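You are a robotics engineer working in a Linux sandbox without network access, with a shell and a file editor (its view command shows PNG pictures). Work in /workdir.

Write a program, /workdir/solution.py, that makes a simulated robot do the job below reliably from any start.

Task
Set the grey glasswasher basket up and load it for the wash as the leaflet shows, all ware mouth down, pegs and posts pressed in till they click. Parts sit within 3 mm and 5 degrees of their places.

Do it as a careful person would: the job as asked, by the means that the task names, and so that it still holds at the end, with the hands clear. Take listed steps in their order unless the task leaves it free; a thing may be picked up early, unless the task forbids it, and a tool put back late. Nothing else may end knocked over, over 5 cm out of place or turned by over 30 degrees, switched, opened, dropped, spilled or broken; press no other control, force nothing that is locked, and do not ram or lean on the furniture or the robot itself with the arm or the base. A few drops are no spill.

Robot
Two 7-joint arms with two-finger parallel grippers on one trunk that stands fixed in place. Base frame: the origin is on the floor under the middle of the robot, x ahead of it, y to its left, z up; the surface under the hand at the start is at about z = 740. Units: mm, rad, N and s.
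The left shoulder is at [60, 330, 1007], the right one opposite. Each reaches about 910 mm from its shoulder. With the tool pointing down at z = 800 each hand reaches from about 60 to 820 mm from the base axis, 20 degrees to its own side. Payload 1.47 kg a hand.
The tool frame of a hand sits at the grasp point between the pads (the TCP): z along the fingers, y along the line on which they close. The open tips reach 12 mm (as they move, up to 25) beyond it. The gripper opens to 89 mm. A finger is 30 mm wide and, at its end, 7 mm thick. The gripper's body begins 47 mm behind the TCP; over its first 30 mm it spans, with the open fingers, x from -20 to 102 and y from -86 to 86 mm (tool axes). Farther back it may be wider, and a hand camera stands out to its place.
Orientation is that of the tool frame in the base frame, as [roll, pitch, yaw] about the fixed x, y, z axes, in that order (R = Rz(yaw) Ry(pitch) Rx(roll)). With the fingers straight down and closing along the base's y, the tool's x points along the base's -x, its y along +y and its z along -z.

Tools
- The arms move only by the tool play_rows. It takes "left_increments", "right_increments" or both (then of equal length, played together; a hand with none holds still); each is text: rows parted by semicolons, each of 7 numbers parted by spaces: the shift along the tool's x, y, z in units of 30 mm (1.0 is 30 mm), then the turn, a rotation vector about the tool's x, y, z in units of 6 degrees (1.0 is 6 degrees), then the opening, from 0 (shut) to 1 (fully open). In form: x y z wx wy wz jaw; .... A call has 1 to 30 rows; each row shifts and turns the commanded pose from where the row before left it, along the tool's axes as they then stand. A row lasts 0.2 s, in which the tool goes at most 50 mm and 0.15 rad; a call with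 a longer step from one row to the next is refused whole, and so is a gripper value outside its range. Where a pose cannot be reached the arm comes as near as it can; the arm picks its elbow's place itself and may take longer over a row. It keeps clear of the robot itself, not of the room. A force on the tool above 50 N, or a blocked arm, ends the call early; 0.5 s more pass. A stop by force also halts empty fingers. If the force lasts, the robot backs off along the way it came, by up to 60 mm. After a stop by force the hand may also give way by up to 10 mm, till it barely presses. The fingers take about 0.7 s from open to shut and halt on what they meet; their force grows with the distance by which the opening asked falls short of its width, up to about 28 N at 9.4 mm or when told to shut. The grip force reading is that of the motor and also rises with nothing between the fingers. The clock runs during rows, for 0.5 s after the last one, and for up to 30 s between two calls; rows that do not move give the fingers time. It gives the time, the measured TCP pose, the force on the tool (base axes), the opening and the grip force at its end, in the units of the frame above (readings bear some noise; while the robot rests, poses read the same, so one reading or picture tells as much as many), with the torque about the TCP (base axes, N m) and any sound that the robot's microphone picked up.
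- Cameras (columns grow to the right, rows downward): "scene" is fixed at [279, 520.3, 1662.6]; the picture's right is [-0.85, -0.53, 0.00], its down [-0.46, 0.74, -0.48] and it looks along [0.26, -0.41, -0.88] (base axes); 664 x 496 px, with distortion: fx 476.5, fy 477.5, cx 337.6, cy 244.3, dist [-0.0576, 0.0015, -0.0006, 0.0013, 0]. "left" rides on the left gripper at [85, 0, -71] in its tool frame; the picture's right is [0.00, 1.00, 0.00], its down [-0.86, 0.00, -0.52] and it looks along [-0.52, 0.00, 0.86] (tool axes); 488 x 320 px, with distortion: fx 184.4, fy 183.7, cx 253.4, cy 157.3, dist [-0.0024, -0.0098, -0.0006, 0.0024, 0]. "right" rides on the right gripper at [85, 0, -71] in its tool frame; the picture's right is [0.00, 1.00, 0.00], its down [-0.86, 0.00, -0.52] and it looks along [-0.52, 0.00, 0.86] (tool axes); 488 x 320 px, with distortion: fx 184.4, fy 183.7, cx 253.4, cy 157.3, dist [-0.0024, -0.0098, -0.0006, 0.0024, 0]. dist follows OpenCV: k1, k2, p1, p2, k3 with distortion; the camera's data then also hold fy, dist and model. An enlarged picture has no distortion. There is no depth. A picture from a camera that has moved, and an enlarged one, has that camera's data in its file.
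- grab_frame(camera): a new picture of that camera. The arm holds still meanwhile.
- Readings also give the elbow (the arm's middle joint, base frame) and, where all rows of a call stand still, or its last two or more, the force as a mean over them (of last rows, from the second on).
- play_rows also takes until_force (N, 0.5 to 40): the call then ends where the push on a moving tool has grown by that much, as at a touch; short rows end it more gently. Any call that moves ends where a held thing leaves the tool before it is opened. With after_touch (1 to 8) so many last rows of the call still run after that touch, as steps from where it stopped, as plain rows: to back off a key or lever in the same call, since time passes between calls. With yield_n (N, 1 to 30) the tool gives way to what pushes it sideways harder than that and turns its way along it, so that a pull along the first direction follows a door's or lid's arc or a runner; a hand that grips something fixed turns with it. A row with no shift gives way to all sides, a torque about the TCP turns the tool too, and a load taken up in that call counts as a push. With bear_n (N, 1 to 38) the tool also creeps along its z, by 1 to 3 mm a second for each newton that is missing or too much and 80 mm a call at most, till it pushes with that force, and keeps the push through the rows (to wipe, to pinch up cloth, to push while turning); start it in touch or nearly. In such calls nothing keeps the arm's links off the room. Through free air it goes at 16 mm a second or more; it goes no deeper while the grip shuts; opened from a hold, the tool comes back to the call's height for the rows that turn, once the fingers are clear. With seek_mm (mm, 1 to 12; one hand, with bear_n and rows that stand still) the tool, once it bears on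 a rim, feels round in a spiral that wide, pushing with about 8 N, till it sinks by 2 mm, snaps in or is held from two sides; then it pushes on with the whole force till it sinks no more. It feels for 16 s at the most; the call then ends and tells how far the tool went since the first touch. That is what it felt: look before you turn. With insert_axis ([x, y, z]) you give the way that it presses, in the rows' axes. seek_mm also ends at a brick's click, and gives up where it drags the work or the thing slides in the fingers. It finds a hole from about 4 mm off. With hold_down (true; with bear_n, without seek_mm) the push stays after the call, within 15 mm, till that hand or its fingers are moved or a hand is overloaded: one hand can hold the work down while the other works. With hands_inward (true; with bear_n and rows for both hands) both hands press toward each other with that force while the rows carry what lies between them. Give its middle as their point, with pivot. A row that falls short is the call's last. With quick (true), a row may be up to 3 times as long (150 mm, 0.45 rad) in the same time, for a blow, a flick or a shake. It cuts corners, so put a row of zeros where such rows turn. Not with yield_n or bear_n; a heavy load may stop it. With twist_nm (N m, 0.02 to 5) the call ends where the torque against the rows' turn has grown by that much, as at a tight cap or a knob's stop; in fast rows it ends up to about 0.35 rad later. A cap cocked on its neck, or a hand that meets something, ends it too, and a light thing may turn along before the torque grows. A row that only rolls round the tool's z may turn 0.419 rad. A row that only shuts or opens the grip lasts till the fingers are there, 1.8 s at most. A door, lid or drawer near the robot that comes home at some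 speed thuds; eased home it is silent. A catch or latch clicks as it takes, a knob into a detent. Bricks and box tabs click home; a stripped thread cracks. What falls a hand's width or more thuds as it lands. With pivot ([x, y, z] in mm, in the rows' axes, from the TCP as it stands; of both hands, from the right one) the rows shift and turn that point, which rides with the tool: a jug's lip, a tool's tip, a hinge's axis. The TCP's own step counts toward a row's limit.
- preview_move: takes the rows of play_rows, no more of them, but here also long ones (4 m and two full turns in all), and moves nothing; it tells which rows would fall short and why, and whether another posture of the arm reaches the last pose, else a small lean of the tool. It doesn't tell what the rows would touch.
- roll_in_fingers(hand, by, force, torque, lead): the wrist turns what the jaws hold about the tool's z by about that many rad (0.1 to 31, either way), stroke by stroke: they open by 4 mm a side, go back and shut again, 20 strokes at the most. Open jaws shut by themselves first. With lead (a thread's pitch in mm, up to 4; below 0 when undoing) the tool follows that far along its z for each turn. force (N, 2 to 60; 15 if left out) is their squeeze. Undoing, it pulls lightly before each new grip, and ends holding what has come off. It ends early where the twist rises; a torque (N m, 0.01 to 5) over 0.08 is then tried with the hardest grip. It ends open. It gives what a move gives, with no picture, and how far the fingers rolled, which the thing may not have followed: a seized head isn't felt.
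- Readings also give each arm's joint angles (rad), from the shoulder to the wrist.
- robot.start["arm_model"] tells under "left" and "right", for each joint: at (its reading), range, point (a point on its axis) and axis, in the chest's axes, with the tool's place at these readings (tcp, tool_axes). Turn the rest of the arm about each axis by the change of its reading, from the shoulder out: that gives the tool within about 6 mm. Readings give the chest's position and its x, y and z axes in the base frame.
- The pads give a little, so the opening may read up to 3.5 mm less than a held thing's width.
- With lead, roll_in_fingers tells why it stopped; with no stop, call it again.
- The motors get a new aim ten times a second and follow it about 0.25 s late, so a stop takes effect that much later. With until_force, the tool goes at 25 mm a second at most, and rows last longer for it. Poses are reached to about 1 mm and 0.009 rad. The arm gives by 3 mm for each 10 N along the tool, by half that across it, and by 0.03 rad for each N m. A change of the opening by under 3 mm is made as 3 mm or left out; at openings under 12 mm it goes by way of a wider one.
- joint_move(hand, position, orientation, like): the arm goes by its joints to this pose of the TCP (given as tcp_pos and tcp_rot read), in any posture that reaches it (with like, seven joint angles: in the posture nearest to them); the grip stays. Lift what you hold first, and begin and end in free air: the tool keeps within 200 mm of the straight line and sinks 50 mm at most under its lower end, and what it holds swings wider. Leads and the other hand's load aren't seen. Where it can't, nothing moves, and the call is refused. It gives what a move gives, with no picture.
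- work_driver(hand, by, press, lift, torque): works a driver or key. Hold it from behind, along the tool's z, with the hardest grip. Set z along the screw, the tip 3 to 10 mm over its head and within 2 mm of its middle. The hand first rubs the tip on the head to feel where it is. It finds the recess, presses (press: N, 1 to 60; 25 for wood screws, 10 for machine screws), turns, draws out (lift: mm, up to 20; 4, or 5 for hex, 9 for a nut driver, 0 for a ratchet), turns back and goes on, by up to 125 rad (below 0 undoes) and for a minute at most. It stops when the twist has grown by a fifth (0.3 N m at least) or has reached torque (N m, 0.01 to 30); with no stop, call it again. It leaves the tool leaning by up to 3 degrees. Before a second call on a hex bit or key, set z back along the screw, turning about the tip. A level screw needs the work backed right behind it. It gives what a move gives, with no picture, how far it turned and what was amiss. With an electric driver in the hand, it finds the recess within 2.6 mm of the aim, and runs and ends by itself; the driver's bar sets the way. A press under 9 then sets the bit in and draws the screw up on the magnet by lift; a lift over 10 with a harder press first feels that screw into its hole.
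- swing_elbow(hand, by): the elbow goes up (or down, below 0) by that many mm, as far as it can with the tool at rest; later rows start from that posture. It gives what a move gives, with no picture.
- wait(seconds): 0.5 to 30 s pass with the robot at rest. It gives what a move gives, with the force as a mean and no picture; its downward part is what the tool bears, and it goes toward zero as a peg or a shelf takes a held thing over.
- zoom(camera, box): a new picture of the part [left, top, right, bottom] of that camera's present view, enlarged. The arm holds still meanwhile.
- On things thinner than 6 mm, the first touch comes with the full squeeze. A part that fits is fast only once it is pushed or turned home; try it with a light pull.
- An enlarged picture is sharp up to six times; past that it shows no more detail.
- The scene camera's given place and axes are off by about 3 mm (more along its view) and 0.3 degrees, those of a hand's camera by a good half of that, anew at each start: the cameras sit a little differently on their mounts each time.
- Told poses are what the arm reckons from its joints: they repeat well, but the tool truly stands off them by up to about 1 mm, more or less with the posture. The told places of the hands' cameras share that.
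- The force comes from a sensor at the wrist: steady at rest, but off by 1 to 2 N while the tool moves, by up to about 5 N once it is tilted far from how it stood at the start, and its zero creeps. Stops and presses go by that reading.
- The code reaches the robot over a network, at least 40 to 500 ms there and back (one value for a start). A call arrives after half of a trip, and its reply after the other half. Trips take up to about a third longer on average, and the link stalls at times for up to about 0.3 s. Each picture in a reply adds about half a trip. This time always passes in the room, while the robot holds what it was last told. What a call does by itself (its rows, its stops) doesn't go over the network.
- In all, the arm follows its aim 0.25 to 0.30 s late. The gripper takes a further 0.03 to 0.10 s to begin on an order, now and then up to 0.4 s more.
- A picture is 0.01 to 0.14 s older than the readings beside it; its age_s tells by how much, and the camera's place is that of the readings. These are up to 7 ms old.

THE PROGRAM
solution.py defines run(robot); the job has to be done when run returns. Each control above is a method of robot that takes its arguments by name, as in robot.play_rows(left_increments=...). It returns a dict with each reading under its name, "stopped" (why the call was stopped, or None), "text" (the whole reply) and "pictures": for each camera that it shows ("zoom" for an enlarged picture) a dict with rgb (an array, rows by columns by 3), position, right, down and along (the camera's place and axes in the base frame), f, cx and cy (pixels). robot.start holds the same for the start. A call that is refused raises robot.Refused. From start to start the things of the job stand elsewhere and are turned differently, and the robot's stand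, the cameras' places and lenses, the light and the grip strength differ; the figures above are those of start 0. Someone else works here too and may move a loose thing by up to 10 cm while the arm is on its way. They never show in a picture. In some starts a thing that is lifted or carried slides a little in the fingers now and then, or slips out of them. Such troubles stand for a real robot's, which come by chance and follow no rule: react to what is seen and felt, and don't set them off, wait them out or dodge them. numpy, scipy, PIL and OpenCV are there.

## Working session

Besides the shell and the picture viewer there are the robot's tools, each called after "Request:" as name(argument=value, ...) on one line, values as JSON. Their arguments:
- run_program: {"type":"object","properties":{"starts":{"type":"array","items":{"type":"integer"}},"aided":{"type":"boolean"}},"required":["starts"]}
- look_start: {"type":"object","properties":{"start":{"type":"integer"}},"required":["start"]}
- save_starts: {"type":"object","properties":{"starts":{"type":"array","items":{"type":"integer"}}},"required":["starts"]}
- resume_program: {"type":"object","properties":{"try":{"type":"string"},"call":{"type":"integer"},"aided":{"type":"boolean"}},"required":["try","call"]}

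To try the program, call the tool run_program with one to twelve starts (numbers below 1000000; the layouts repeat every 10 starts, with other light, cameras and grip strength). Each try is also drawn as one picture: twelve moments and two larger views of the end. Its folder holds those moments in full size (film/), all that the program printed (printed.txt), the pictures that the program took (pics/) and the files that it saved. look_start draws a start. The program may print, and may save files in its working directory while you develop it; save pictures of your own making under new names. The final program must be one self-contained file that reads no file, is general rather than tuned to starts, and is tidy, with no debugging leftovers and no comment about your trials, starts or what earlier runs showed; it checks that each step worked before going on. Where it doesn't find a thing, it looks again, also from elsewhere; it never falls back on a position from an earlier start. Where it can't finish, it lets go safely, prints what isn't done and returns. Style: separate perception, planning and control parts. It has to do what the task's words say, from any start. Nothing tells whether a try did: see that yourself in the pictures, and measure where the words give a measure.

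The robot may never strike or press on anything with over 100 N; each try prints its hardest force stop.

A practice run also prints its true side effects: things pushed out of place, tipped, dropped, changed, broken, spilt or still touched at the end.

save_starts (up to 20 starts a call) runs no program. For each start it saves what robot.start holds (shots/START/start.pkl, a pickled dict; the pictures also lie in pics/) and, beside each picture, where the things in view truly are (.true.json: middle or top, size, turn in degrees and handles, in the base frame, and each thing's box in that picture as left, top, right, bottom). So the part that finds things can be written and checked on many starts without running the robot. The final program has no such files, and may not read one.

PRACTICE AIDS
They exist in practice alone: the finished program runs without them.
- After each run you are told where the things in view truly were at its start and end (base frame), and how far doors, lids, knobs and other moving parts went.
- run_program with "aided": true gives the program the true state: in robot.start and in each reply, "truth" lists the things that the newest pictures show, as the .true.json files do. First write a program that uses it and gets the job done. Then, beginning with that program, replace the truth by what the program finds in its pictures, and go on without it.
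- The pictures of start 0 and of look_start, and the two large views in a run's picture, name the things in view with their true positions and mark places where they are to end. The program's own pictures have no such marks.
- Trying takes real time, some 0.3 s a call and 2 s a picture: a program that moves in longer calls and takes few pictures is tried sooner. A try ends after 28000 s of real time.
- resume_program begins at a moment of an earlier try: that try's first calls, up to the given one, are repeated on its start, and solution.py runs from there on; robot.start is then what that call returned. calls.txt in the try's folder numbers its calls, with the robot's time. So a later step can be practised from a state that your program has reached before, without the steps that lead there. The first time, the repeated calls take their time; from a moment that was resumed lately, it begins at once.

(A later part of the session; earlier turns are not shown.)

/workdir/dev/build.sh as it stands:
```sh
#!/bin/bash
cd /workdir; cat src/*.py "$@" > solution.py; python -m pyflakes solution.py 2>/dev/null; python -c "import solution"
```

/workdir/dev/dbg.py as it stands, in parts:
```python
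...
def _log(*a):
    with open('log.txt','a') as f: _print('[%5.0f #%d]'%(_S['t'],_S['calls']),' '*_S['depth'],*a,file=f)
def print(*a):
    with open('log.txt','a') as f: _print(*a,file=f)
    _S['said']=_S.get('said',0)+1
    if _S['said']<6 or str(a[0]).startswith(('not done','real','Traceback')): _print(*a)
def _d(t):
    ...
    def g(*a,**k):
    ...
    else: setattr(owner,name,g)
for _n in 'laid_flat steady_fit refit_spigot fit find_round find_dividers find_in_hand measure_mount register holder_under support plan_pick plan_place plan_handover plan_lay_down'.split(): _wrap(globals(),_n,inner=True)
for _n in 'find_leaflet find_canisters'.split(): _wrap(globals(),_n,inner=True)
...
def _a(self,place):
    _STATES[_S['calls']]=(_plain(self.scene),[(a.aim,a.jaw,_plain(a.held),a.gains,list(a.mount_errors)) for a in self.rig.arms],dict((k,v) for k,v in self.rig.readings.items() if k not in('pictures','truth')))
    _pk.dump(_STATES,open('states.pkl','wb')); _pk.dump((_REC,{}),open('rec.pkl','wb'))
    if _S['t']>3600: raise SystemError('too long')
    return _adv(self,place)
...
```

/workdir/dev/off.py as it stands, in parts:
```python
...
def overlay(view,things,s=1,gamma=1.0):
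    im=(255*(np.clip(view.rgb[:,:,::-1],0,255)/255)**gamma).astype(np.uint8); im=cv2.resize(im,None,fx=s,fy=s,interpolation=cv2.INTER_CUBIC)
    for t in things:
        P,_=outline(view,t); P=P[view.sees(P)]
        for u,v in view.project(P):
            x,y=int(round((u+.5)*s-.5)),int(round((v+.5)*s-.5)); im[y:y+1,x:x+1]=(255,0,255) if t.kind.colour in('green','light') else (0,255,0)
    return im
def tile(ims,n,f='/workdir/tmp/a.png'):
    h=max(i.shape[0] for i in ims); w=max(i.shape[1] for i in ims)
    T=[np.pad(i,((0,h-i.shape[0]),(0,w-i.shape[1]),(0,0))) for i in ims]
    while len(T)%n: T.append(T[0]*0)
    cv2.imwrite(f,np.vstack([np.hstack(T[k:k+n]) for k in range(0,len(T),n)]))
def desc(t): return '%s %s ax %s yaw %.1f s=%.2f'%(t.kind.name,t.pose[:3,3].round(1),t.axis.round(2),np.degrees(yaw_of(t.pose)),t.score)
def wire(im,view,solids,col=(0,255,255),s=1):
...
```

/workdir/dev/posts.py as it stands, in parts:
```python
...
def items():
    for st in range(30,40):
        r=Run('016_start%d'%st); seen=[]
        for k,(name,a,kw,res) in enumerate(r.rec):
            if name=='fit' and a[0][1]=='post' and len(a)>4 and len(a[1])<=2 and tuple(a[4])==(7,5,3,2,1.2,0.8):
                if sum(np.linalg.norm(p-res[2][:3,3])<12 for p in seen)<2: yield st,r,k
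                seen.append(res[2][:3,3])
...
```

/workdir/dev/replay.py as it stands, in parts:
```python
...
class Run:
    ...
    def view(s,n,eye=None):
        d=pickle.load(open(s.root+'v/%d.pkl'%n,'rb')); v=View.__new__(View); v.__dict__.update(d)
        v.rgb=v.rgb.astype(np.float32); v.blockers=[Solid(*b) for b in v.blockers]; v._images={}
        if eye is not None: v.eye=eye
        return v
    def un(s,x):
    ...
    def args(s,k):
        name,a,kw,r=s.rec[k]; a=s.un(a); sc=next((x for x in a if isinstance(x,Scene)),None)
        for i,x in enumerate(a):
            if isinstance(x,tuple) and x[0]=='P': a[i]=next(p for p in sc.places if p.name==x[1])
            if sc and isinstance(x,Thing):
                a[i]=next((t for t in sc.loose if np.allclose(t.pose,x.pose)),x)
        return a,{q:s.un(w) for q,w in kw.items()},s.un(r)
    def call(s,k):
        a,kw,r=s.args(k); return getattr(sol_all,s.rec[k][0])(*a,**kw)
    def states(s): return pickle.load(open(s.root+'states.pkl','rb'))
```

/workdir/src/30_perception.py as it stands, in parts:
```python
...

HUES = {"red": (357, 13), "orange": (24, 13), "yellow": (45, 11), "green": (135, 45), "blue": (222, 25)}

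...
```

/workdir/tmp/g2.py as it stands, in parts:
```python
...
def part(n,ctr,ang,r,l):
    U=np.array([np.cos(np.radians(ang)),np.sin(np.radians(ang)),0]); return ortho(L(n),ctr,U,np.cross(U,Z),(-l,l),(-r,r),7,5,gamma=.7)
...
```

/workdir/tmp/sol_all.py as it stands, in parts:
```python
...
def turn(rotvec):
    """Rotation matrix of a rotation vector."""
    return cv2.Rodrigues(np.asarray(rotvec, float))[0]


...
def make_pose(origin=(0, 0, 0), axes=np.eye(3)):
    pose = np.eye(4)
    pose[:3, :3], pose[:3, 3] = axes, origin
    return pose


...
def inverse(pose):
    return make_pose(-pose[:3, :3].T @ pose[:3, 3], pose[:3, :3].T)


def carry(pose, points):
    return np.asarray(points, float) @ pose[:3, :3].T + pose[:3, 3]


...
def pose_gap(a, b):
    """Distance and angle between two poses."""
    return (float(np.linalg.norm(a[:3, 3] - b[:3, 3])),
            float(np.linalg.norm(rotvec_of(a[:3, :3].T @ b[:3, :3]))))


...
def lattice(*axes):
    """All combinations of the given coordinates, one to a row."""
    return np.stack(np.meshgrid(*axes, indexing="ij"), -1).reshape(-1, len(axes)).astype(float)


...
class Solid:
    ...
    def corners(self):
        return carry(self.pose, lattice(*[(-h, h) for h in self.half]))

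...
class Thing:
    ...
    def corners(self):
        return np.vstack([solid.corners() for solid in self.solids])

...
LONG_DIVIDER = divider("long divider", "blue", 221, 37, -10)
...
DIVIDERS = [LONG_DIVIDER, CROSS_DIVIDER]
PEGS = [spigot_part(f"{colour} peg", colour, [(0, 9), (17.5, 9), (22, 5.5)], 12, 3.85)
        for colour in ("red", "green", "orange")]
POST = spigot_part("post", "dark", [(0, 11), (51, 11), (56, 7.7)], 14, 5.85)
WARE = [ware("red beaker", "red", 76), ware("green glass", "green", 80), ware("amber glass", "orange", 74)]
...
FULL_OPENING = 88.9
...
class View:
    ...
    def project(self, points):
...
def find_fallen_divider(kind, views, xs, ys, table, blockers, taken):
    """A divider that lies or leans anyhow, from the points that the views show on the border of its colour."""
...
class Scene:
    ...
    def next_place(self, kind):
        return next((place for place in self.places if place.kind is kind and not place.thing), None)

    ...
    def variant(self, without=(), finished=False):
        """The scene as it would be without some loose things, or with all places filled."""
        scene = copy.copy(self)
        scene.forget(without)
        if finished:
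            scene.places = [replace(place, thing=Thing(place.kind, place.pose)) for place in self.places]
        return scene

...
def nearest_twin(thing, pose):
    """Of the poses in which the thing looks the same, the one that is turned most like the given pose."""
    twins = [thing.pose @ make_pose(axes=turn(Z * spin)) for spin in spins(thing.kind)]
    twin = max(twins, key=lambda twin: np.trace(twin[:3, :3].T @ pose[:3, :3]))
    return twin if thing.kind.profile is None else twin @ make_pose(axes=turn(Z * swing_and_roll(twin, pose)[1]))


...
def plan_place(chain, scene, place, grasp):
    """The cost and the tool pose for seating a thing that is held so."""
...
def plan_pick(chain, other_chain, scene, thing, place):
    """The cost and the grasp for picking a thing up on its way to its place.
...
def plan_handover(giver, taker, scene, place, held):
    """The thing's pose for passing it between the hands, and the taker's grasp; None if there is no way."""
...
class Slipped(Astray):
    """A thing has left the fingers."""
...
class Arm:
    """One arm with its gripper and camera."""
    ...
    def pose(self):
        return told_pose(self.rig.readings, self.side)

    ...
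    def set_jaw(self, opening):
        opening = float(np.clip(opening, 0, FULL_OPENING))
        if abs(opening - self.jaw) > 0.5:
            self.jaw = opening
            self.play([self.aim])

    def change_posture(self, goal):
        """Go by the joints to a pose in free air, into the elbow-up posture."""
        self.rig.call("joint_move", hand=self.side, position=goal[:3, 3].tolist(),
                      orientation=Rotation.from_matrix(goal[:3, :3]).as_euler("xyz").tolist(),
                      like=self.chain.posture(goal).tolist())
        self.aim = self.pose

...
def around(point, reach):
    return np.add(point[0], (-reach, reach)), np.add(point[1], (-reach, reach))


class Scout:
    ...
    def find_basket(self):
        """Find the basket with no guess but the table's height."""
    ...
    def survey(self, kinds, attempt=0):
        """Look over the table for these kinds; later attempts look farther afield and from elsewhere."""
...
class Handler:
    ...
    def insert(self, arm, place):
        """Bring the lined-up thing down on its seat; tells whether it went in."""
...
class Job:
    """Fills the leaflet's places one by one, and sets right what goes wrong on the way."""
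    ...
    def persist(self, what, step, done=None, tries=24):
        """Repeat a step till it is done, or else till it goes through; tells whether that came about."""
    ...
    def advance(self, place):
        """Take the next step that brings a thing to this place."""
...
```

```bash
cd /workdir; sed -i 's/"yellow": (45, 11)/"yellow": (50, 16)/' src/30_perception.py; python - <<'E'
import sys; sys.path.insert(0,'/workdir/dev')
from replay import *
for st in range(50,60):
    R=Run('021_start%d'%st); out=[]
    for k,(name,a,kw,r) in enumerate(R.rec[:200]):
        if name in('steady_fit','find_in_hand') and r and r[1]=='cross divider' and len(out)<6:
            n=R.call(k); o=R.un(r); out.append('%.2f>%.2f(%.1f)'%(o.score,n.score,np.linalg.norm(n.middle-o.middle)))
        if name=='find_dividers' and a[0][1]=='cross divider' and k<60:
            n=R.call(k); print('   ',[(t.pose[:2,3].round(),round(t.score,2)) for t in R.un(r)],'>',[(t.pose[:2,3].round(),round(t.score,2)) for t in n])
    print(st,*out)
E
```

```text
    [(array([ 717., -170.]), np.float64(0.85)), (array([ 667., -170.]), np.float64(0.66))] > [(array([ 717., -170.]), np.float64(0.94)), (array([ 667., -170.]), np.float64(0.82))]
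50 0.80>0.98(5.1) 0.77>0.97(0.2) 0.87>0.95(0.1) 0.83>0.94(0.1) 0.90>0.95(0.0) 0.90>0.95(0.0)
    [(array([ 637., -281.]), np.float32(0.66)), (array([ 688., -280.]), np.float64(0.62))] > [(array([ 638., -281.]), np.float32(0.67)), (array([ 688., -280.]), np.float64(0.62))]
51 0.96>0.98(0.0) 0.92>0.94(0.0) 0.93>0.93(0.0) 0.94>0.95(0.0) 0.93>0.94(0.0) 0.97>0.97(0.0)
    [(array([ 684., -331.]), np.float64(0.74)), (array([ 633., -330.]), np.float64(0.74))] > [(array([ 684., -331.]), np.float64(0.74)), (array([ 633., -330.]), np.float64(0.73))]
52 0.97>0.97(0.0) 0.94>0.93(0.0) 0.97>0.97(0.0) 0.82>0.93(0.0) 0.94>0.94(0.0) 0.92>0.93(0.1)
    [(array([ 687., -281.]), np.float32(0.72)), (array([ 739., -290.]), np.float64(0.47))] > [(array([ 687., -281.]), np.float32(0.7)), (array([ 735., -282.]), np.float64(0.5))]
53 0.95>0.96(0.0) 0.81>0.82(0.0) 0.97>0.97(0.0) 0.90>0.91(0.0) 0.92>0.91(0.0) 0.91>0.91(0.0)
    [(array([ 681., -269.]), np.float32(0.71)), (array([ 731., -268.]), np.float64(0.51))] > [(array([ 681., -269.]), np.float32(0.72)), (array([ 731., -267.]), np.float64(0.51))]
54 0.94>0.94(0.0) 0.91>0.92(0.0) 0.95>0.95(0.0) 0.94>0.94(0.0) 0.95>0.94(0.0) 0.95>0.94(0.0)
    [(array([ 786., -183.]), np.float64(0.77)), (array([ 736., -179.]), np.float32(0.7))] > [(array([ 786., -183.]), np.float64(0.78)), (array([ 738., -179.]), np.float32(0.69))]
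55 0.87>0.89(0.0) 0.82>0.83(0.0) 0.91>0.90(0.0) 0.96>0.94(0.0) 0.82>0.82(0.0) 0.89>0.89(0.0)
    [(array([ 636., -232.]), np.float32(0.71)), (array([ 586., -232.]), np.float32(0.71))] > [(array([ 636., -232.]), np.float32(0.71)), (array([ 586., -232.]), np.float32(0.7))]
56 0.97>0.97(0.0) 0.98>0.98(0.0) 0.93>0.94(0.0) 0.95>0.95(0.0) 0.97>0.97(0.0) 0.87>0.93(1.0)
    [(array([ 686., -281.]), np.float32(0.71)), (array([ 735., -297.]), np.float64(0.48))] > [(array([ 686., -281.]), np.float32(0.7)), (array([ 735., -282.]), np.float64(0.57))]
57 0.84>0.94(0.1) 0.91>0.96(0.0) 0.88>0.95(0.0) 0.92>0.98(12.8) 0.85>0.97(12.6) 0.85>0.96(12.4)
    [(array([ 688., -132.]), np.float32(0.72)), (array([ 738., -131.]), np.float64(0.69))] > [(array([ 688., -132.]), np.float32(0.7)), (array([ 738., -131.]), np.float64(0.69))]
58 0.95>0.90(4.3) 0.89>0.98(5.3) 0.98>0.99(0.0) 0.93>0.94(0.0) 0.93>0.94(0.0) 0.93>0.97(6.7)
    [(array([ 661., -277.]), np.float32(0.74)), (array([ 711., -270.]), np.float64(0.7))] > [(array([ 711., -270.]), np.float64(0.71)), (array([ 661., -277.]), np.float32(0.68))]
59 0.95>0.93(0.0) 0.87>0.86(0.0) 0.95>0.95(0.0) 0.91>0.90(0.0) 0.96>0.95(0.0)
```

```bash
cd /workdir; python - <<'E'
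import sys; sys.path.insert(0,'/workdir/dev')
from replay import *
R=Run('021_start58'); c=0; ims=[]
for k,(name,a,kw,r) in enumerate(R.rec[:200]):
    if name in('steady_fit','find_in_hand') and r and r[1]=='cross divider' and c<9:
        n=R.call(k); o=R.un(r); c+=1; print(k,name,desc(o),'>',desc(n),(inverse(o.pose)@n.pose)[:3,3])
        if c==1:
            vs=R.args(k)[0][1]
            def ov(v,t):
                im=overlay(v,[],2); return wire(im,v,t.solids,(255,0,0),2)
            ims=[ov(v,t) for t in (o,n) for v in vs]
tile(ims,2)
E
grep "cross divider" runs/021_start58/log.txt | grep "ERR\|: " | cut -c1-160
```

```text
85 steady_fit cross divider [ 686.4 -132.   788.1] ax [0.03 0.01 1.  ] yaw 89.9 s=0.95 > cross divider [ 685.1 -132.1  792.4] ax [0. 0. 1.] yaw 89.9 s=0.90 [-0.11  1.34  4.19]
91 steady_fit cross divider [ 736.7 -128.6  789.6] ax [-0.  0.  1.] yaw 89.9 s=0.89 > cross divider [ 734.8 -131.6  793.4] ax [-0.  0.  1.] yaw 89.9 s=0.98 [-3.    1.88  3.87]
97 steady_fit cross divider [ 735.4 -132.1  793. ] ax [-0.01  0.    1.  ] yaw 89.9 s=0.98 > cross divider [ 735.4 -132.1  793. ] ax [-0.01  0.    1.  ] yaw 89.9 s=0.99 [0.01 0.   0.  ]
105 find_in_hand cross divider [606.1 186.5 859.9] ax [ 0.01 -0.    1.  ] yaw 0.3 s=0.93 > cross divider [606.1 186.6 859.9] ax [ 0.01 -0.    1.  ] yaw 0.3 s=0.94 [-0.    0.01  0.  ]
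108 find_in_hand cross divider [606.2 188.  848.4] ax [-0.  0.  1.] yaw -0.2 s=0.93 > cross divider [606.2 188.  848.4] ax [-0.  0.  1.] yaw -0.2 s=0.94 [-0. -0.  0.]
112 steady_fit cross divider [ 685.6 -132.   786.1] ax [0.01 0.01 1.  ] yaw 89.9 s=0.93 > cross divider [ 685.5 -132.2  792.8] ax [0. 0. 1.] yaw 89.8 s=0.97 [-0.22  0.19  6.67]
120 find_in_hand cross divider [607.1 115.8 867.4] ax [-0.01  0.03  1.  ] yaw 0.0 s=0.97 > cross divider [607.1 115.7 868.1] ax [-0.01  0.01  1.  ] yaw 0.1 s=0.93 [ 0.04 -0.18  0.68]
123 find_in_hand cross divider [605.8 114.6 848. ] ax [-0.  0.  1.] yaw 0.0 s=0.95 > cross divider [605.8 114.6 848. ] ax [-0.  0.  1.] yaw 0.0 s=0.93 [-0.  0.  0.]
left cross divider: the cross divider is no longer where it was
left cross divider: the cross divider is no longer where it was
[  308 #178]   measure  left cross divider [v69 v70] -> None ERR [0.36 0.67 0.12] 0.9mm 0.2deg s0.92 clicks 0 
[  362 #208]   measure  right cross divider [v78 v79] -> None ERR [-0.2   1.13 -0.38] 0.9mm 0.9deg s0.86 clicks 0 
```

```bash
cd /workdir; cat > tmp/u2.py <<'E'
import sys; sys.path.insert(0,'/workdir/dev')
from replay import *
R=Run('021_start50'); rng=np.random.default_rng(1)
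st=R.states(); k=sorted(st)[1]; sc=R.un(st[k][0])
for trial in range(8):
    views=[R.view(n) for n in (47,48,49)]
    kind=LONG_DIVIDER
    ax=turn(Z*rng.uniform(0,6.3))@turn(Y*rng.uniform(0,0.25)*(trial%2))@turn(X*(np.pi/2 if trial<4 else rng.uniform(0.3,2.6)))
    t=Thing(kind,make_pose((580+rng.uniform(-20,20),-200+rng.uniform(-30,30),0),ax)); t.pose[2,3]+=748-t.corners[:,2].min()
    for v in views:
        m=np.zeros((v.size[1]*4,v.size[0]*4),np.uint8)
        def poly(P,c): cv2.fillConvexPoly(m,cv2.convexHull(np.rint((v.project(P)+.5)*4-.5).astype(np.int32)),c)
        poly(t.corners,255)
        for x in(-37,37): poly(carry(t.pose,lattice((x-1.5,x+1.5),[0],(-23,2))),0)
        a=cv2.resize(m,tuple(v.size),interpolation=cv2.INTER_AREA)[...,None]/255.
        v.rgb=(v.rgb*(1-a)+a*np.array([30,70,190])).astype(np.float32)
    t0=time.time(); f=find_fallen_divider(kind,views,*around(t.middle,190),740,[],[])
    print(desc(t),'|',[(desc(x),np.round(pose_gap(nearest_twin(x,t.pose),t.pose),2)) for x in f],'%.1fs'%(time.time()-t0))
    if f and trial%2==0:
        sc.loose=[x for x in sc.loose if x.kind is not kind and np.linalg.norm(x.middle-t.middle)>130]+f
        pl=sc.next_place(kind)
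        for a,b in(('right','left'),('left','right')):
            t0=time.time(); c,g=plan_pick(R.chains[a],R.chains[b],sc,f[0],pl); print('   ',a,c,g and (g.tool[:3,3].round(1),g.tool[:3,2],g.width),'%.1fs'%(time.time()-t0),end=' ')
            if g:
                s2=sc.variant(f); t0=time.time(); h=plan_handover(R.chains[a],R.chains[b],s2,pl,g); print('place',plan_place(R.chains[a],s2,pl,g)[0],'handover',h and (h[0][:3,3],h[0][:3,2],h[1].tool[:3,3]),'%.1fs'%(time.time()-t0))
            else: print()
E
python tmp/u2.py
```

```text
long divider [ 565.8 -173.1  749.5] ax [-0.08  1.    0.  ] yaw -175.3 s=0.00 | [('long divider [ 565.9 -173.   749.6] ax [-0.08  1.   -0.01] yaw 4.7 s=1.00', array([0.16, 0.01]))] 0.5s
    right 4.520069697245782 (array([-20. , -21.8, -23. ]), array([0., 1., 0.]), 46.0) 4.0s place inf handover (array([ 520.  , -120.  ,  890.12]), array([0.  , 0.94, 0.34]), array([60.33,  0.  ,  4.59])) 2.8s
    left 5.3685291040402 (array([-60. , -21.8, -23. ]), array([0., 1., 0.]), 46.0) 2.0s place inf handover (array([520.  , 120.  , 890.12]), array([ 0.47, -0.81,  0.34]), array([30.17, -0.  ,  4.59])) 2.0s
long divider [ 593.1 -205.4  761.2] ax [0.92 0.38 0.  ] yaw 112.6 s=0.00 | [('long divider [ 593.1 -205.4  761.1] ax [ 0.92  0.38 -0.01] yaw 112.6 s=1.00', array([0.09, 0.01]))] 0.6s
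long divider [ 590.1 -197.7  749.5] ax [-0.32  0.95  0.  ] yaw -161.6 s=0.00 | [('long divider [ 590.2 -197.7  749.3] ax [-0.32  0.95 -0.01] yaw -161.6 s=1.00', array([0.23, 0.01]))] 0.5s
    right 5.886585295249569 (array([-60. ,  21.8, -23. ]), array([-0., -1.,  0.]), 46.0) 2.7s place inf handover (array([ 520.  , -120.  ,  890.12]), array([0.  , 0.94, 0.34]), array([30.17, -0.  ,  4.59])) 2.9s
    left inf None 1.4s 
long divider [ 572.1 -202.8  771.1] ax [0.87 0.49 0.  ] yaw 119.0 s=0.00 | [('long divider [ 572.3 -202.7  771.1] ax [ 0.88  0.48 -0.01] yaw 119.0 s=1.00', array([0.16, 0.01]))] 0.5s
long divider [ 570.5 -185.   782.1] ax [ 0.52 -0.46  0.72] yaw 48.4 s=0.00 | [('long divider [ 570.6 -185.   781.9] ax [ 0.52 -0.46  0.72] yaw -131.6 s=1.00', array([0.28, 0.01]))] 0.5s
    right 4.042306028613602 (array([-0. , -0. ,  4.6]), array([ 0.,  0., -1.]), 3.0) 3.9s place 0.1312339821406983 handover None 2.8s
    left inf None 4.0s 
long divider [ 598.5 -186.5  762.2] ax [ 0.56  0.01 -0.83] yaw 101.2 s=0.00 | [('long divider [ 598.6 -186.4  762.3] ax [ 0.57  0.01 -0.82] yaw 101.2 s=1.00', array([0.26, 0.01]))] 0.6s
long divider [ 598.8 -199.   785. ] ax [-0.16  0.6   0.78] yaw -164.6 s=0.00 | [('long divider [ 598.9 -198.9  785.1] ax [-0.17  0.6   0.78] yaw -164.6 s=1.00', array([0.22, 0.01]))] 0.5s
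    right 3.2051713030087305 (array([-0. , -0. ,  4.6]), array([ 0.,  0., -1.]), 3.0) 3.9s place 0.1312339821406983 handover None 2.8s
    left 3.4110858848831422 (array([-0. , -0. ,  4.6]), array([ 0.,  0., -1.]), 3.0) 4.0s place 0.15438160553537994 handover None 1.7s
long divider [ 584.5 -175.   766.4] ax [ 0.52 -0.7  -0.49] yaw 41.8 s=0.00 | [('long divider [ 584.7 -175.   766.7] ax [ 0.53 -0.7  -0.48] yaw -138.1 s=0.99', array([0.27, 0.01]))] 0.5s
```

```bash
cd /workdir; cat > dev/inj.py <<'E'

# ---- drop injection (development only) ----
_I={'left':None,'place':None}
_play0=Arm.play
def _playi(self,poses,**opt):
    if self.held and _I['left'] is not None and poses:
        if 'until_force' in opt or _I['left']>=len(poses) or len(poses)<3:
            _I['left']=max(0,_I['left']-len(poses)*('until_force' not in opt or opt['until_force']>10))
        else:
            k=_I['left']; _I['left']=None; part=poses[:k+3]
            while len(part)>30: _play0(self,part[:20]); part=part[20:]; k-=20
            (key,text),=self.rows(part).items(); rows=text.split(';'); w=min(1,(self.opening+20)/FULL_OPENING)
            rows=[r if i<k else ' '.join(r.split()[:6]+['%.4f'%w]) for i,r in enumerate(rows)]
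            self.rig.call('play_rows',**{key:';'.join(rows)}); self.aim=self.pose; self.jaw=w*FULL_OPENING
            load,self.held=self.load,None; self.set_jaw(0)
            _log('INJECT',_d(load)); raise Slipped('has slipped from the fingers',load)
    return _play0(self,poses,**opt)
Arm.play=_playi
_adv1=Job.advance
def _ai(self,place):
    if 'rng' not in _I: _I['rng']=np.random.default_rng(int(self.rig.robot.start['pictures']['scene']['rgb'].sum()))
    if place is not _I['place']:
        _I['place']=place; _I['n']=0; r=_I['rng']
        _I['left']=int(r.integers(6,42)) if r.random()<INJ(place) and not place.thing else None
    _I['n']+=1
    if _I['n']>INJ_TRIES: raise SystemError('stuck at '+place.name)
    return _adv1(self,place)
Job.advance=_ai
E
cat > dev/i1.py <<'E'
INJ=lambda place: 0.8
INJ_TRIES=14
_lp=leaflet_places
def leaflet_places(): return _lp()[:4]
def _work(self):
    for place in self.scene.places:
        if not self.persist(place.name, lambda: self.advance(place), lambda: place.done): return False
    return True
Job.work=_work
Job.review=lambda self: None
def _gr(self):
    for arm in self.rig.arms: arm.change_posture(arm.rest)
    self.scout.find_basket()
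    self.scene.places=_lp()
    self.scout.survey(WARE); self.scout.survey(DIVIDERS + PEGS + [POST])
    self.scene.places=_lp()[:4]
Job.get_ready=_gr
E
sed -i "s/'laid_flat steady_fit/'find_fallen_divider right_way_up laid_flat steady_fit/; s/_S\['t'\]>3600/_S['t']>4300/" dev/dbg.py
dev/build.sh dev/dbg.py dev/inj.py dev/i1.py
```

```text
(no output)
```

Request:
run_program(starts=[30,31,32,33,34,35,36,37,38,39])

```text
start 30: the program ran to its end; ended at 452 s after 244 calls; force stops 0; side effects: none; picture: runs/022_start30/film.png
truly, at the start (base frame, mm): 
truly, at the end (base frame, mm): 
left cross divider: the cross divider has slipped from the fingers
right cross divider: the cross divider has slipped from the fingers
real 537 s, sim 451 s, 2 lines

start 31: the program ran to its end; ended at 314 s after 170 calls; force stops 0; side effects: none; picture: runs/022_start31/film.png
truly, at the start (base frame, mm): 
truly, at the end (base frame, mm): 
far long divider: the long divider has slipped from the fingers
left cross divider: the cross divider has slipped from the fingers
right cross divider: the cross divider has slipped from the fingers
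real 404 s, sim 314 s, 3 lines

start 32: the program ran to its end; ended at 392 s after 195 calls; force stops 0; side effects: none; picture: runs/022_start32/film.png
truly, at the start (base frame, mm): 
truly, at the end (base frame, mm): 
far long divider: the long divider has slipped from the fingers
near long divider: the long divider has slipped from the fingers
real 457 s, sim 392 s, 2 lines

start 33: the program ran to its end; ended at 490 s after 250 calls; force stops 0; side effects: none; picture: runs/022_start33/film.png
truly, at the start (base frame, mm): long divider middle [585.0, -283.0, 771.0], turned -90.0 degrees; cross divider middle [685.0, -283.0, 771.0], turned -90.0 degrees; long divider middle [635.0, -283.0, 771.0], turned -90.0 degrees; cross divider middle [735.0, -283.0, 771.0], turned -90.0 degrees; amber water glass middle [576.0, 284.0, 781.0], turned 92.0 degrees; amber water glass middle [482.0, 200.0, 781.0], turned 92.0 degrees; amber water glass middle [671.0, 367.0, 781.0], turned 92.0 degrees; green water glass middle [476.0, 360.0, 784.0], turned 92.0 degrees; green water glass middle [579.0, 204.0, 784.0], turned 92.0 degrees; green water glass middle [674.0, 287.0, 784.0], turned 92.0 degrees; red coffee beaker middle [479.0, 280.0, 782.0], turned 92.0 degrees; red coffee beaker middle [574.0, 364.0, 782.0], turned 92.0 degrees; red coffee beaker middle [677.0, 208.0, 782.0], turned 92.0 degrees; stacking post middle [496.0, -179.0, 759.0], turned -25.0 degrees; stacking post middle [497.0, -462.0, 751.0], turned -54.0 degrees; stacking post middle [434.0, -151.0, 751.0], turned -136.0 degrees
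truly, at the end (base frame, mm): long divider middle [640.0, 1.0, 771.0], turned 90.0 degrees; cross divider middle [605.0, 37.0, 771.0], turned -180.0 degrees; long divider middle [570.0, 0.0, 771.0], turned -90.0 degrees; cross divider middle [606.0, -36.0, 771.0], turned 180.0 degrees; amber water glass middle [576.0, 284.0, 781.0], turned 92.0 degrees; amber water glass middle [482.0, 200.0, 781.0], turned 92.0 degrees; amber water glass middle [671.0, 367.0, 781.0], turned 92.0 degrees; green water glass middle [579.0, 204.0, 784.0], turned 92.0 degrees; green water glass middle [674.0, 287.0, 784.0], turned 92.0 degrees; red coffee beaker middle [574.0, 364.0, 782.0], turned 92.0 degrees; red coffee beaker middle [677.0, 208.0, 782.0], turned 92.0 degrees; stacking post middle [496.0, -179.0, 759.0], turned -25.0 degrees; stacking post middle [497.0, -462.0, 751.0], turned -54.0 degrees; stacking post middle [434.0, -151.0, 751.0], turned -136.0 degrees; stacking post middle [804.0, -328.0, 751.0], turned -172.0 degrees; orange marker peg middle [448.0, -58.0, 749.0], turned -141.0 degrees
far long divider: the long divider has slipped from the fingers
right cross divider: the cross divider has slipped from the fingers
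right cross divider: the cross divider is not in its place
real 542 s, sim 490 s, 3 lines

start 34: the program ran to its end; ended at 1723 s after 918 calls; force stops 0; side effects: none; picture: runs/022_start34/film.png
truly, at the start (base frame, mm): long divider middle [579.0, -272.0, 771.0], turned -88.0 degrees; cross divider middle [679.0, -269.0, 771.0], turned -88.0 degrees; long divider middle [629.0, -271.0, 771.0], turned -88.0 degrees; cross divider middle [729.0, -267.0, 771.0], turned -88.0 degrees; amber water glass middle [579.0, 277.0, 781.0], turned 87.0 degrees; amber water glass middle [476.0, 202.0, 781.0], turned 87.0 degrees; amber water glass middle [681.0, 351.0, 781.0], turned 87.0 degrees; green water glass middle [486.0, 362.0, 784.0], turned 87.0 degrees; green water glass middle [574.0, 197.0, 784.0], turned 87.0 degrees; green water glass middle [677.0, 271.0, 784.0], turned 87.0 degrees; red coffee beaker middle [481.0, 282.0, 782.0], turned 87.0 degrees; red coffee beaker middle [583.0, 357.0, 782.0], turned 87.0 degrees; red coffee beaker middle [672.0, 191.0, 782.0], turned 87.0 degrees; stacking post middle [779.0, -9.0, 751.0], turned 119.0 degrees; stacking post middle [549.0, -279.0, 759.0], turned 1.0 degrees; stacking post middle [443.0, -342.0, 759.0], turned -128.0 degrees
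truly, at the end (base frame, mm): long divider middle [640.0, 0.0, 771.0], turned 90.0 degrees; cross divider middle [694.0, -272.0, 771.0], turned -91.0 degrees; long divider middle [571.0, 0.0, 771.0], turned 90.0 degrees; cross divider middle [723.0, -272.0, 770.0], turned -95.0 degrees; amber water glass middle [579.0, 277.0, 781.0], turned 87.0 degrees; amber water glass middle [476.0, 202.0, 781.0], turned 87.0 degrees; amber water glass middle [681.0, 351.0, 781.0], turned 87.0 degrees; green water glass middle [486.0, 362.0, 784.0], turned 87.0 degrees; green water glass middle [574.0, 197.0, 784.0], turned 87.0 degrees; green water glass middle [677.0, 271.0, 784.0], turned 87.0 degrees; red coffee beaker middle [481.0, 282.0, 782.0], turned 87.0 degrees; red coffee beaker middle [583.0, 357.0, 782.0], turned 87.0 degrees; red coffee beaker middle [672.0, 191.0, 782.0], turned 87.0 degrees; stacking post middle [779.0, -9.0, 751.0], turned 119.0 degrees; stacking post middle [569.0, -278.0, 759.0], turned -3.0 degrees; stacking post middle [456.0, -336.0, 759.0], turned -132.0 degrees
far long divider: the long divider has slipped from the fingers
far long divider: the long divider is not in its place
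near long divider: the long divider has slipped from the fingers
left cross divider: the cross divider has slipped from the fingers
left cross divider: the cross divider did not come between the fingers
Traceback (most recent call last):
  File "solution.py", line 2828, in run
    try: _resume(robot,*RESUME) if 'RESUME' in globals() else _run(robot)
                                                              ~~~~^^^^^^^
  File "solution.py", line 2704, in run
    Job(robot).run()
    ~~~~~~~~~~~~~~^^
  File "solution.py", line 2697, in run
    if self.persist("looking over the table", self.get_ready, tries=3) and self.work():
                                                                           ~~~~~~~~~^^
  File "solution.py", line 2865, in _work
    if not self.persist(place.name, lambda: self.advance(place), lambda: place.done): return False
           ~~~~~~~~~~~~^^^^^^^^^^^^^^^^^^^^^^^^^^^^^^^^^^^^^^^^^^^^^^^^^^^^^^^^^^^^^
  File "solution.py", line 2583, in persist
    step()
    ~~~~^^
  File "solution.py", line 2865, in <lambda>
    if not self.persist(place.name, lambda: self.advance(place), lambda: place.done): return False
                                            ~~~~~~~~~~~~^^^^^^^
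  File "solution.py", line 2856, in _ai
    if _I['n']>INJ_TRIES: raise SystemError('stuck at '+place.name)
                          ^^^^^^^^^^^^^^^^^^^^^^^^^^^^^^^^^^^^^^^^^
SystemError: stuck at left cross divider

real 1316 s, sim 1723 s, 17 lines

start 35: the program ran to its end; ended at 761 s after 441 calls; force stops 0; side effects: none; picture: runs/022_start35/film.png
truly, at the start (base frame, mm): 
truly, at the end (base frame, mm): 
far long divider: the long divider has slipped from the fingers
left cross divider: the cross divider lies where it can't be taken
left cross divider: the cross divider has slipped from the fingers
left cross divider: the cross divider lies where it can't be taken
right cross divider: the cross divider has slipped from the fingers
real 754 s, sim 761 s, 5 lines

start 36: the program ran to its end; ended at 513 s after 252 calls; force stops 0; side effects: none; picture: runs/022_start36/film.png
truly, at the start (base frame, mm): 
truly, at the end (base frame, mm): 
far long divider: the long divider has slipped from the fingers
near long divider: the long divider has slipped from the fingers
left cross divider: the cross divider has slipped from the fingers
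left cross divider: the cross divider is not in its place
right cross divider: the cross divider has slipped from the fingers
real 570 s, sim 513 s, 5 lines

start 37: the program ran to its end; ended at 434 s after 235 calls; force stops 0; side effects: none; picture: runs/022_start37/film.png
truly, at the start (base frame, mm): 
truly, at the end (base frame, mm): 
left cross divider: the cross divider has slipped from the fingers
left cross divider: the cross divider can't be made out in the hand
right cross divider: the cross divider has slipped from the fingers
real 509 s, sim 434 s, 3 lines

start 38: the program ran to its end; ended at 452 s after 267 calls; force stops 0; side effects: none; picture: runs/022_start38/film.png
truly, at the start (base frame, mm): 
truly, at the end (base frame, mm): 
near long divider: the long divider has slipped from the fingers
left cross divider: the cross divider has slipped from the fingers
right cross divider: the cross divider has slipped from the fingers
right cross divider: the cross divider is not in its place
real 537 s, sim 452 s, 4 lines

start 39: the program ran to its end; ended at 2441 s after 1062 calls; force stops 0; side effects: none; picture: runs/022_start39/film.png
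truly, at the start (base frame, mm): 
truly, at the end (base frame, mm): 
far long divider: the long divider has slipped from the fingers
far long divider: the long divider lies where it can't be taken
far long divider: the long divider lies where it can't be taken
near long divider: the long divider lies where it can't be taken
near long divider: the long divider lies where it can't be taken
Traceback (most recent call last):
  File "solution.py", line 2828, in run
    try: _resume(robot,*RESUME) if 'RESUME' in globals() else _run(robot)
                                                              ~~~~^^^^^^^
  File "solution.py", line 2704, in run
    Job(robot).run()
    ~~~~~~~~~~~~~~^^
  File "solution.py", line 2697, in run
    if self.persist("looking over the table", self.get_ready, tries=3) and self.work():
                                                                           ~~~~~~~~~^^
  File "solution.py", line 2865, in _work
    if not self.persist(place.name, lambda: self.advance(place), lambda: place.done): return False
           ~~~~~~~~~~~~^^^^^^^^^^^^^^^^^^^^^^^^^^^^^^^^^^^^^^^^^^^^^^^^^^^^^^^^^^^^^
  File "solution.py", line 2583, in persist
    step()
    ~~~~^^
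  File "solution.py", line 2865, in <lambda>
    if not self.persist(place.name, lambda: self.advance(place), lambda: place.done): return False
                                            ~~~~~~~~~~~~^^^^^^^
  File "solution.py", line 2856, in _ai
    if _I['n']>INJ_TRIES: raise SystemError('stuck at '+place.name)
                          ^^^^^^^^^^^^^^^^^^^^^^^^^^^^^^^^^^^^^^^^^
SystemError: stuck at near long divider

real 1900 s, sim 2440 s, 18 lines
```

```bash
cd /workdir; for s in 30 31 32 33 35 36 37 38; do echo "== $s"; grep -h "INJECT\|ERR\|^[a-z].*: \|> hand_over\|> lay_down\|> pick" runs/022_start$s/log.txt | sed 's/  */ /g; s/\[v[0-9v ]*\]//; s/<G p.*w\([0-9.]*\)\/.*> / w\1 /; s/divider//g; s/-> None//; s/> hand_over \([a-z]*\).*/HANDOVER \1/' | grep -v "has slipped" | cut -c1-110; done
```

```text
== 30
[ 87 #46] > pick <long  [ 567.8 -173.9 794.3] ax[0. 0. 1.] yaw90.8 s0.93>   w3.0 right
[ 131 #70] measure far long    ERR [-0.32 0.42 0.36] 0.9mm 0.9deg s0.93 clicks 0 
[ 145 #77] > pick <long  [ 617.4 -173.2 793.9] ax[-0. 0. 1.] yaw90.7 s0.98>   w3.0 right
[ 181 #99] measure near long    ERR [ 0.21 0.16 -0.01] 0.5mm 0.7deg s0.90 clicks 0 
[ 194 #106] > pick <cross  [ 717.5 -172. 793.9] ax[ 0. -0. 1.] yaw90.7 s0.98>   w3.0 right
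[ 215 #116] INJECT <cross  [610.4 33.7 890.5] ax[-0. 0. 1.] yaw30.1 s0.99>
[ 242 #129] > pick <cross  [601. -69.4 776.1] ax[-0.71 0.7 0.05] yaw-135.1 s0.96>   w46.0 right
[ 261 #138] HANDOVER right
[ 311 #172] measure left cross    ERR [0.06 0.38 0.16] 0.4mm 0.1deg s0.86 clicks 0 
[ 324 #179] > pick <cross  [ 667.8 -173.9 794.6] ax[0.01 0. 1. ] yaw90.4 s0.96>   w3.0 right
[ 348 #190] INJECT <cross  [592.6 -16.1 890.8] ax[ 0.01 -0.01 1. ] yaw30.4 s0.95>
[ 374 #202] > pick <cross  [573.9 -51. 781.5] ax[-0.74 0.66 0.17] yaw-133.9 s0.97>   w46.0 right
[ 393 #210] HANDOVER right
[ 442 #241] measure right cross    ERR [-1.34 -0.2 -0.45] 1.5mm 0.9deg s0.77 clicks 0 
== 31
[ 80 #45] > pick <long  [ 584.4 -283.1 793.6] ax[0. 0. 1.] yaw89.8 s0.96>   w3.0 right
[ 105 #54] INJECT <long  [590.7 -37.4 890.4] ax[0. 0. 1.] yaw89.6 s0.97>
[ 120 #65] > pick <long  [ 585. -184.4 807.1] ax[-0. -0.24 0.97] yaw89.4 s0.97>   w3.0 right
[ 166 #88] measure far long    ERR [ 1.05 1.05 -0.59] 1.6mm 0.1deg s0.94 clicks 0 
[ 180 #96] > pick <long  [ 535. -282.7 794.1] ax[ 0. -0. 1.] yaw89.8 s0.98>   w3.0 right
[ 220 #119] measure near long    ERR [ 0.14 -0.28 -0.08] 0.4mm 0.5deg s0.90 clicks 0 
[ 232 #126] > pick <cross  [ 635.4 -282.3 795.5] ax[-0. -0. 1.] yaw89.8 s0.95>   w3.0 right
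[ 252 #135] INJECT <cross  [554. 37.3 859.5] ax[ 0. -0. 1.] yaw0.2 s0.96>
[ 263 #140] measure left cross    ERR [ 0. -0.05 0.13] 0.2mm 0.1deg s0.90 clicks 0 
[ 272 #146] > pick <cross  [ 684.6 -282.3 790.4] ax[0.01 0. 1. ] yaw89.8 s0.97>   w3.0 right
[ 302 #162] INJECT <cross  [555.9 -37.4 849.4] ax[-0. 0. 1.] yaw-0.2 s0.97>
[ 311 #169] measure right cross    ERR [0.01 0.17 0.14] 0.3mm 0.2deg s0.94 clicks 0 
== 32
[ 109 #52] > pick <long  [ 535.3 -332.1 794.1] ax[0. 0. 1.] yaw90.0 s0.96>   w3.0 right
[ 144 #66] INJECT <long  [591.6 -48.2 855.6] ax[-0. 0. 1.] yaw-90.2 s0.97>
[ 154 #72] measure far long    ERR [ 0.34 -0. 0.19] 0.4mm 0.1deg s0.74 clicks 0 
[ 162 #77] > pick <long  [ 585.1 -332.4 793.8] ax[0. 0. 1.] yaw90.0 s0.94>   w3.0 right
[ 190 #88] INJECT <long  [ 582.4 -320. 890.6] ax[-0. 0.01 1. ] yaw98.3 s0.96>
[ 212 #101] > pick <long  [ 585.1 -333. 793.8] ax[ 0. -0. 1.] yaw90.0 s0.93>   w3.0 right
[ 266 #132] measure near long    ERR [-0.18 0.48 -0.49] 0.7mm 0.9deg s0.94 clicks 0 
[ 279 #139] > pick <cross  [ 635.8 -332.6 794.3] ax[-0. 0. 1.] yaw89.9 s0.86>   w3.0 right
[ 320 #160] measure left cross    ERR [ 0.56 0.05 -0.09] 0.6mm 0.6deg s0.89 clicks 0 
[ 334 #167] > pick <cross  [ 685.4 -332.3 794.6] ax[ 0. -0. 1.] yaw90.0 s0.98>   w3.0 right
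[ 381 #191] measure right cross    ERR [0.01 0.04 0.12] 0.3mm 0.7deg s0.88 clicks 0 
== 33
[ 91 #46] > pick <long  [ 585.3 -281.6 794.1] ax[ 0. -0. 1.] yaw90.1 s0.96>   w3.0 right
[ 116 #57] INJECT <long  [ 585.3 -281.4 882.5] ax[-0. -0. 1.] yaw90.1 s0.94>
[ 133 #68] > pick <long  [ 585.6 -281.8 793.9] ax[ 0.01 -0. 1. ] yaw89.9 s0.99>   w3.0 right
[ 185 #98] measure far long    ERR [0.2 0.09 0.33] 0.4mm 0.3deg s0.92 clicks 0 
[ 200 #105] > pick <long  [ 635.3 -282.2 793.7] ax[ 0. -0. 1.] yaw90.0 s0.97>   w3.0 right
[ 248 #129] measure near long    ERR [ 0.38 -0.05 -0.96] 1.1mm 0.2deg s0.90 clicks 0 
[ 264 #137] > pick <cross  [ 685. -281.7 793.7] ax[ 0.01 -0. 1. ] yaw90.1 s0.94>   w3.0 right
[ 304 #158] measure left cross    ERR [ 0.23 -0.46 -0.27] 0.3mm 1.1deg s0.89 clicks 0 
[ 353 #181] > pick <cross  [ 735.2 -281.2 794.1] ax[ 0.01 -0. 1. ] yaw90.0 s0.96>   w3.0 right
[ 376 #191] INJECT <cross  [606.8 -36.7 876.8] ax[-0. -0. 1.] yaw-0.1 s0.96>
[ 383 #196] measure right cross    ERR [0.01 1.61 0.02] 1.8mm 0.8deg s0.09 clicks 0 
right cross : the cross  is not in its place
[ 408 #207] > pick <cross  [600.6 -11.7 810.3] ax[-0.1 0.8 0.59] yaw-174.2 s0.96>   w46.0 right
[ 428 #214] HANDOVER right
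[ 478 #246] measure right cross    ERR [0.81 0.2 0.05] 0.8mm 0.2deg s0.88 clicks 0 
== 35
[ 82 #45] > pick <long  [ 636.5 -171.7 794.2] ax[ 0. -0. 1.] yaw85.4 s0.93>   w3.0 left
[ 104 #55] INJECT <long  [ 636.7 -171.4 883.5] ax[0.01 0. 1. ] yaw85.3 s0.95>
[ 126 #66] > pick <long  [ 686.4 -175.7 794.8] ax[ 0.01 -0. 1. ] yaw85.4 s0.98>   w3.0 right
[ 166 #87] measure far long    ERR [0.17 0.03 0.19] 0.3mm 0.3deg s0.99 clicks 0 
[ 180 #94] > pick <long  [ 637. -173.8 794.5] ax[ 0.01 -0. 1. ] yaw85.5 s0.98>   w3.0 right
[ 229 #130] measure near long    ERR [0.07 0.29 0.49] 0.6mm 0.2deg s0.98 clicks 0 
left cross : the cross  lies where it can't be taken
[ 250 #141] > pick <cross  [ 736.3 -179.7 795.6] ax[-0. -0. 1.] yaw85.4 s0.82>   w3.0 right
[ 268 #152] INJECT <cross  [ 736.4 -179.4 891.1] ax[-0. -0. 1.] yaw85.4 s0.85>
left cross : the cross  lies where it can't be taken
[ 469 #267] > pick <cross  [ 785.5 -184. 798.7] ax[-0. -0.01 1. ] yaw85.4 s0.92>   w3.0 right
[ 510 #292] measure left cross    ERR [0.42 0.06 0.37] 0.6mm 0.5deg s0.91 clicks 0 
[ 641 #365] > pick <cross  [ 779.1 -183. 766.4] ax[ 1. -0.08 0. ] yaw85.3 s0.95>   w46.0 right
[ 658 #374] HANDOVER right
[ 664 #376] INJECT <cross  [ 515. -127.7 884.8] ax[0.69 0.68 0.26] yaw135.8 s0.96>
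[ 680 #387] > pick <cross  [ 609.3 -147.2 767.2] ax[0.87 0.49 0.01] yaw119.7 s0.98>   w46.0 right
[ 696 #395] HANDOVER right
[ 753 #438] measure right cross    ERR [ 1.19 0.19 -0.29] 1.3mm 0.4deg s0.92 clicks 0 
== 36
[ 89 #46] > pick <long  [ 485.2 -232.6 793.5] ax[ 0. -0. 1.] yaw89.8 s0.92>   w3.0 right
[ 116 #57] INJECT <long  [ 485.5 -232.6 892.4] ax[-0. -0. 1.] yaw89.9 s0.95>
[ 133 #68] > pick <long  [ 535.1 -232.9 793.6] ax[ 0. -0. 1.] yaw89.8 s0.93>   w3.0 right
[ 176 #87] measure far long    ERR [-0.26 0.49 0.25] 0.6mm 0.1deg s0.93 clicks 0 
[ 189 #94] > pick <long  [ 484.9 -233.6 793.2] ax[ 0.01 -0. 1. ] yaw89.8 s0.95>   w3.0 right
[ 219 #105] INJECT <long  [469.3 51.9 855. ] ax[ 0. -0. 1.] yaw90.1 s0.97>
[ 230 #110] measure near long    ERR [ 0.11 -0. 0.03] 0.4mm 1.3deg s0.59 clicks 0 
[ 241 #116] > pick <cross  [ 584.9 -233. 793.9] ax[-0.01 -0. 1. ] yaw89.8 s0.85>   w3.0 right
[ 268 #127] INJECT <cross  [506.5 88.5 858. ] ax[0. 0.01 1. ] yaw-0.3 s0.90>
[ 278 #132] measure left cross    ERR [ 0.05 1.97 -0.01] 2.1mm 1.6deg s0.05 clicks 0 
left cross : the cross  is not in its place
[ 293 #142] > pick <cross  [505.6 80.4 817.4] ax[0. 0.01 1. ] yaw-0.2 s0.99>   w3.0 right
[ 341 #166] measure left cross    ERR [ 0.43 0.19 -0.28] 0.6mm 0.4deg s0.95 clicks 0 
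[ 395 #190] > pick <cross  [ 635. -233. 793.6] ax[ 0.01 -0. 1. ] yaw89.8 s0.90>   w3.0 right
[ 419 #201] INJECT <cross  [ 580.2 -128.9 891. ] ax[-0. 0. 1.] yaw52.2 s0.94>
[ 435 #212] > pick <cross  [ 565.7 -174.5 763.3] ax[-0.92 0.39 0.01] yaw67.1 s0.96>   w46.0 right
[ 456 #221] HANDOVER right
[ 504 #249] measure right cross    ERR [-0.41 0.24 0.44] 0.8mm 0.7deg s0.88 clicks 0 
== 37
[ 83 #46] > pick <long  [ 585.6 -282.7 793.6] ax[0. 0. 1.] yaw90.0 s0.94>   w3.0 right
[ 126 #70] measure far long    ERR [ 0.14 -0.45 -0.44] 0.6mm 0.2deg s0.94 clicks 0 
[ 138 #77] > pick <long  [ 635. -282.2 793. ] ax[-0. 0. 1.] yaw90.0 s0.98>   w3.0 right
[ 179 #101] measure near long    ERR [-0.2 0.72 -0.38] 0.9mm 0.1deg s0.92 clicks 0 
[ 194 #109] > pick <cross  [ 685.1 -282.3 793.1] ax[ 0.01 -0. 1. ] yaw90.0 s0.96>   w3.0 right
[ 217 #120] INJECT <cross  [606.6 34.7 860.2] ax[0.01 0. 1. ] yaw-0.2 s0.97>
[ 228 #125] measure left cross    ERR [-0.02 -1.44 -0.08] 0.6mm 5.1deg s0.46 clicks 0 
left cross : the cross  can't be made out in the hand
[ 291 #158] measure left cross    ERR [ 0.68 3.62 -0.78] 3.3mm 1.4deg s0.38 clicks 0 
[ 306 #165] measure left cross    ERR [ 0.66 2.1 -0.74] 1.5mm 2.5deg s0.52 clicks 0 
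[ 345 #186] > pick <cross  [ 735.2 -282.1 794.1] ax[-0.01 0. 1. ] yaw89.9 s0.96>   w3.0 right
[ 365 #197] INJECT <cross  [ 658.6 -140.4 889.6] ax[-0.01 0. 1. ] yaw37.7 s0.96>
[ 381 #208] > pick <cross  [ 671.1 -177.5 787. ] ax[-0.24 0.3 0.92] yaw39.4 s0.94>   w3.0 right
[ 423 #232] measure right cross    ERR [-0.31 -0.56 -0.03] 1.1mm 1.3deg s0.78 clicks 0 
== 38
[ 82 #45] > pick <long  [ 634.6 -132. 793.5] ax[-0. 0. 1.] yaw90.2 s0.97>   w3.0 left
[ 136 #83] measure far long    ERR [0.33 0.15 0.39] 0.5mm 0.2deg s0.91 clicks 0 
[ 151 #90] > pick <long  [ 584.6 -132.1 793.8] ax[0. 0. 1.] yaw90.2 s0.92>   w3.0 right
[ 173 #101] INJECT <long  [ 584. -132.8 890.7] ax[ 0. -0. 1.] yaw90.2 s0.95>
[ 189 #112] > pick <long  [ 588. -131.2 793.5] ax[ 0.1 -0. 0.99] yaw90.2 s0.96>   w3.0 right
[ 228 #135] measure near long    ERR [0.14 0.43 0.62] 0.8mm 0.6deg s0.87 clicks 0 
[ 239 #142] > pick <cross  [ 735.4 -132.2 795.2] ax[0.01 0. 1. ] yaw90.1 s0.98>   w3.0 right
[ 258 #153] INJECT <cross  [ 734.7 -131.8 864.2] ax[0.01 0. 1. ] yaw90.1 s0.99>
[ 274 #164] > pick <cross  [ 735. -132.7 795. ] ax[ 0.01 -0. 1. ] yaw90.4 s0.96>   w3.0 right
[ 313 #184] measure left cross    ERR [ 0.61 0.05 -0.07] 0.8mm 0.7deg s0.97 clicks 0 
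[ 324 #191] > pick <cross  [ 684.8 -132.1 794.3] ax[-0. -0. 1.] yaw90.1 s0.95>   w3.0 right
[ 348 #202] INJECT <cross  [604.9 113.6 886.3] ax[0. 0. 1.] yaw-0.4 s0.97>
[ 358 #207] measure right cross    ERR [ 0. -1.92 0.01] 1.7mm 0.9deg s0.26 clicks 0 
right cross : the cross  is not in its place
[ 372 #217] > pick <cross  [605.7 131.6 801.6] ax[0.01 0.94 0.34] yaw-0.7 s0.98>   w46.0 left
[ 391 #226] HANDOVER left
[ 443 #264] measure right cross    ERR [ 0.18 -0.48 0.25] 0.5mm 0.5deg s0.89 clicks 0 
```

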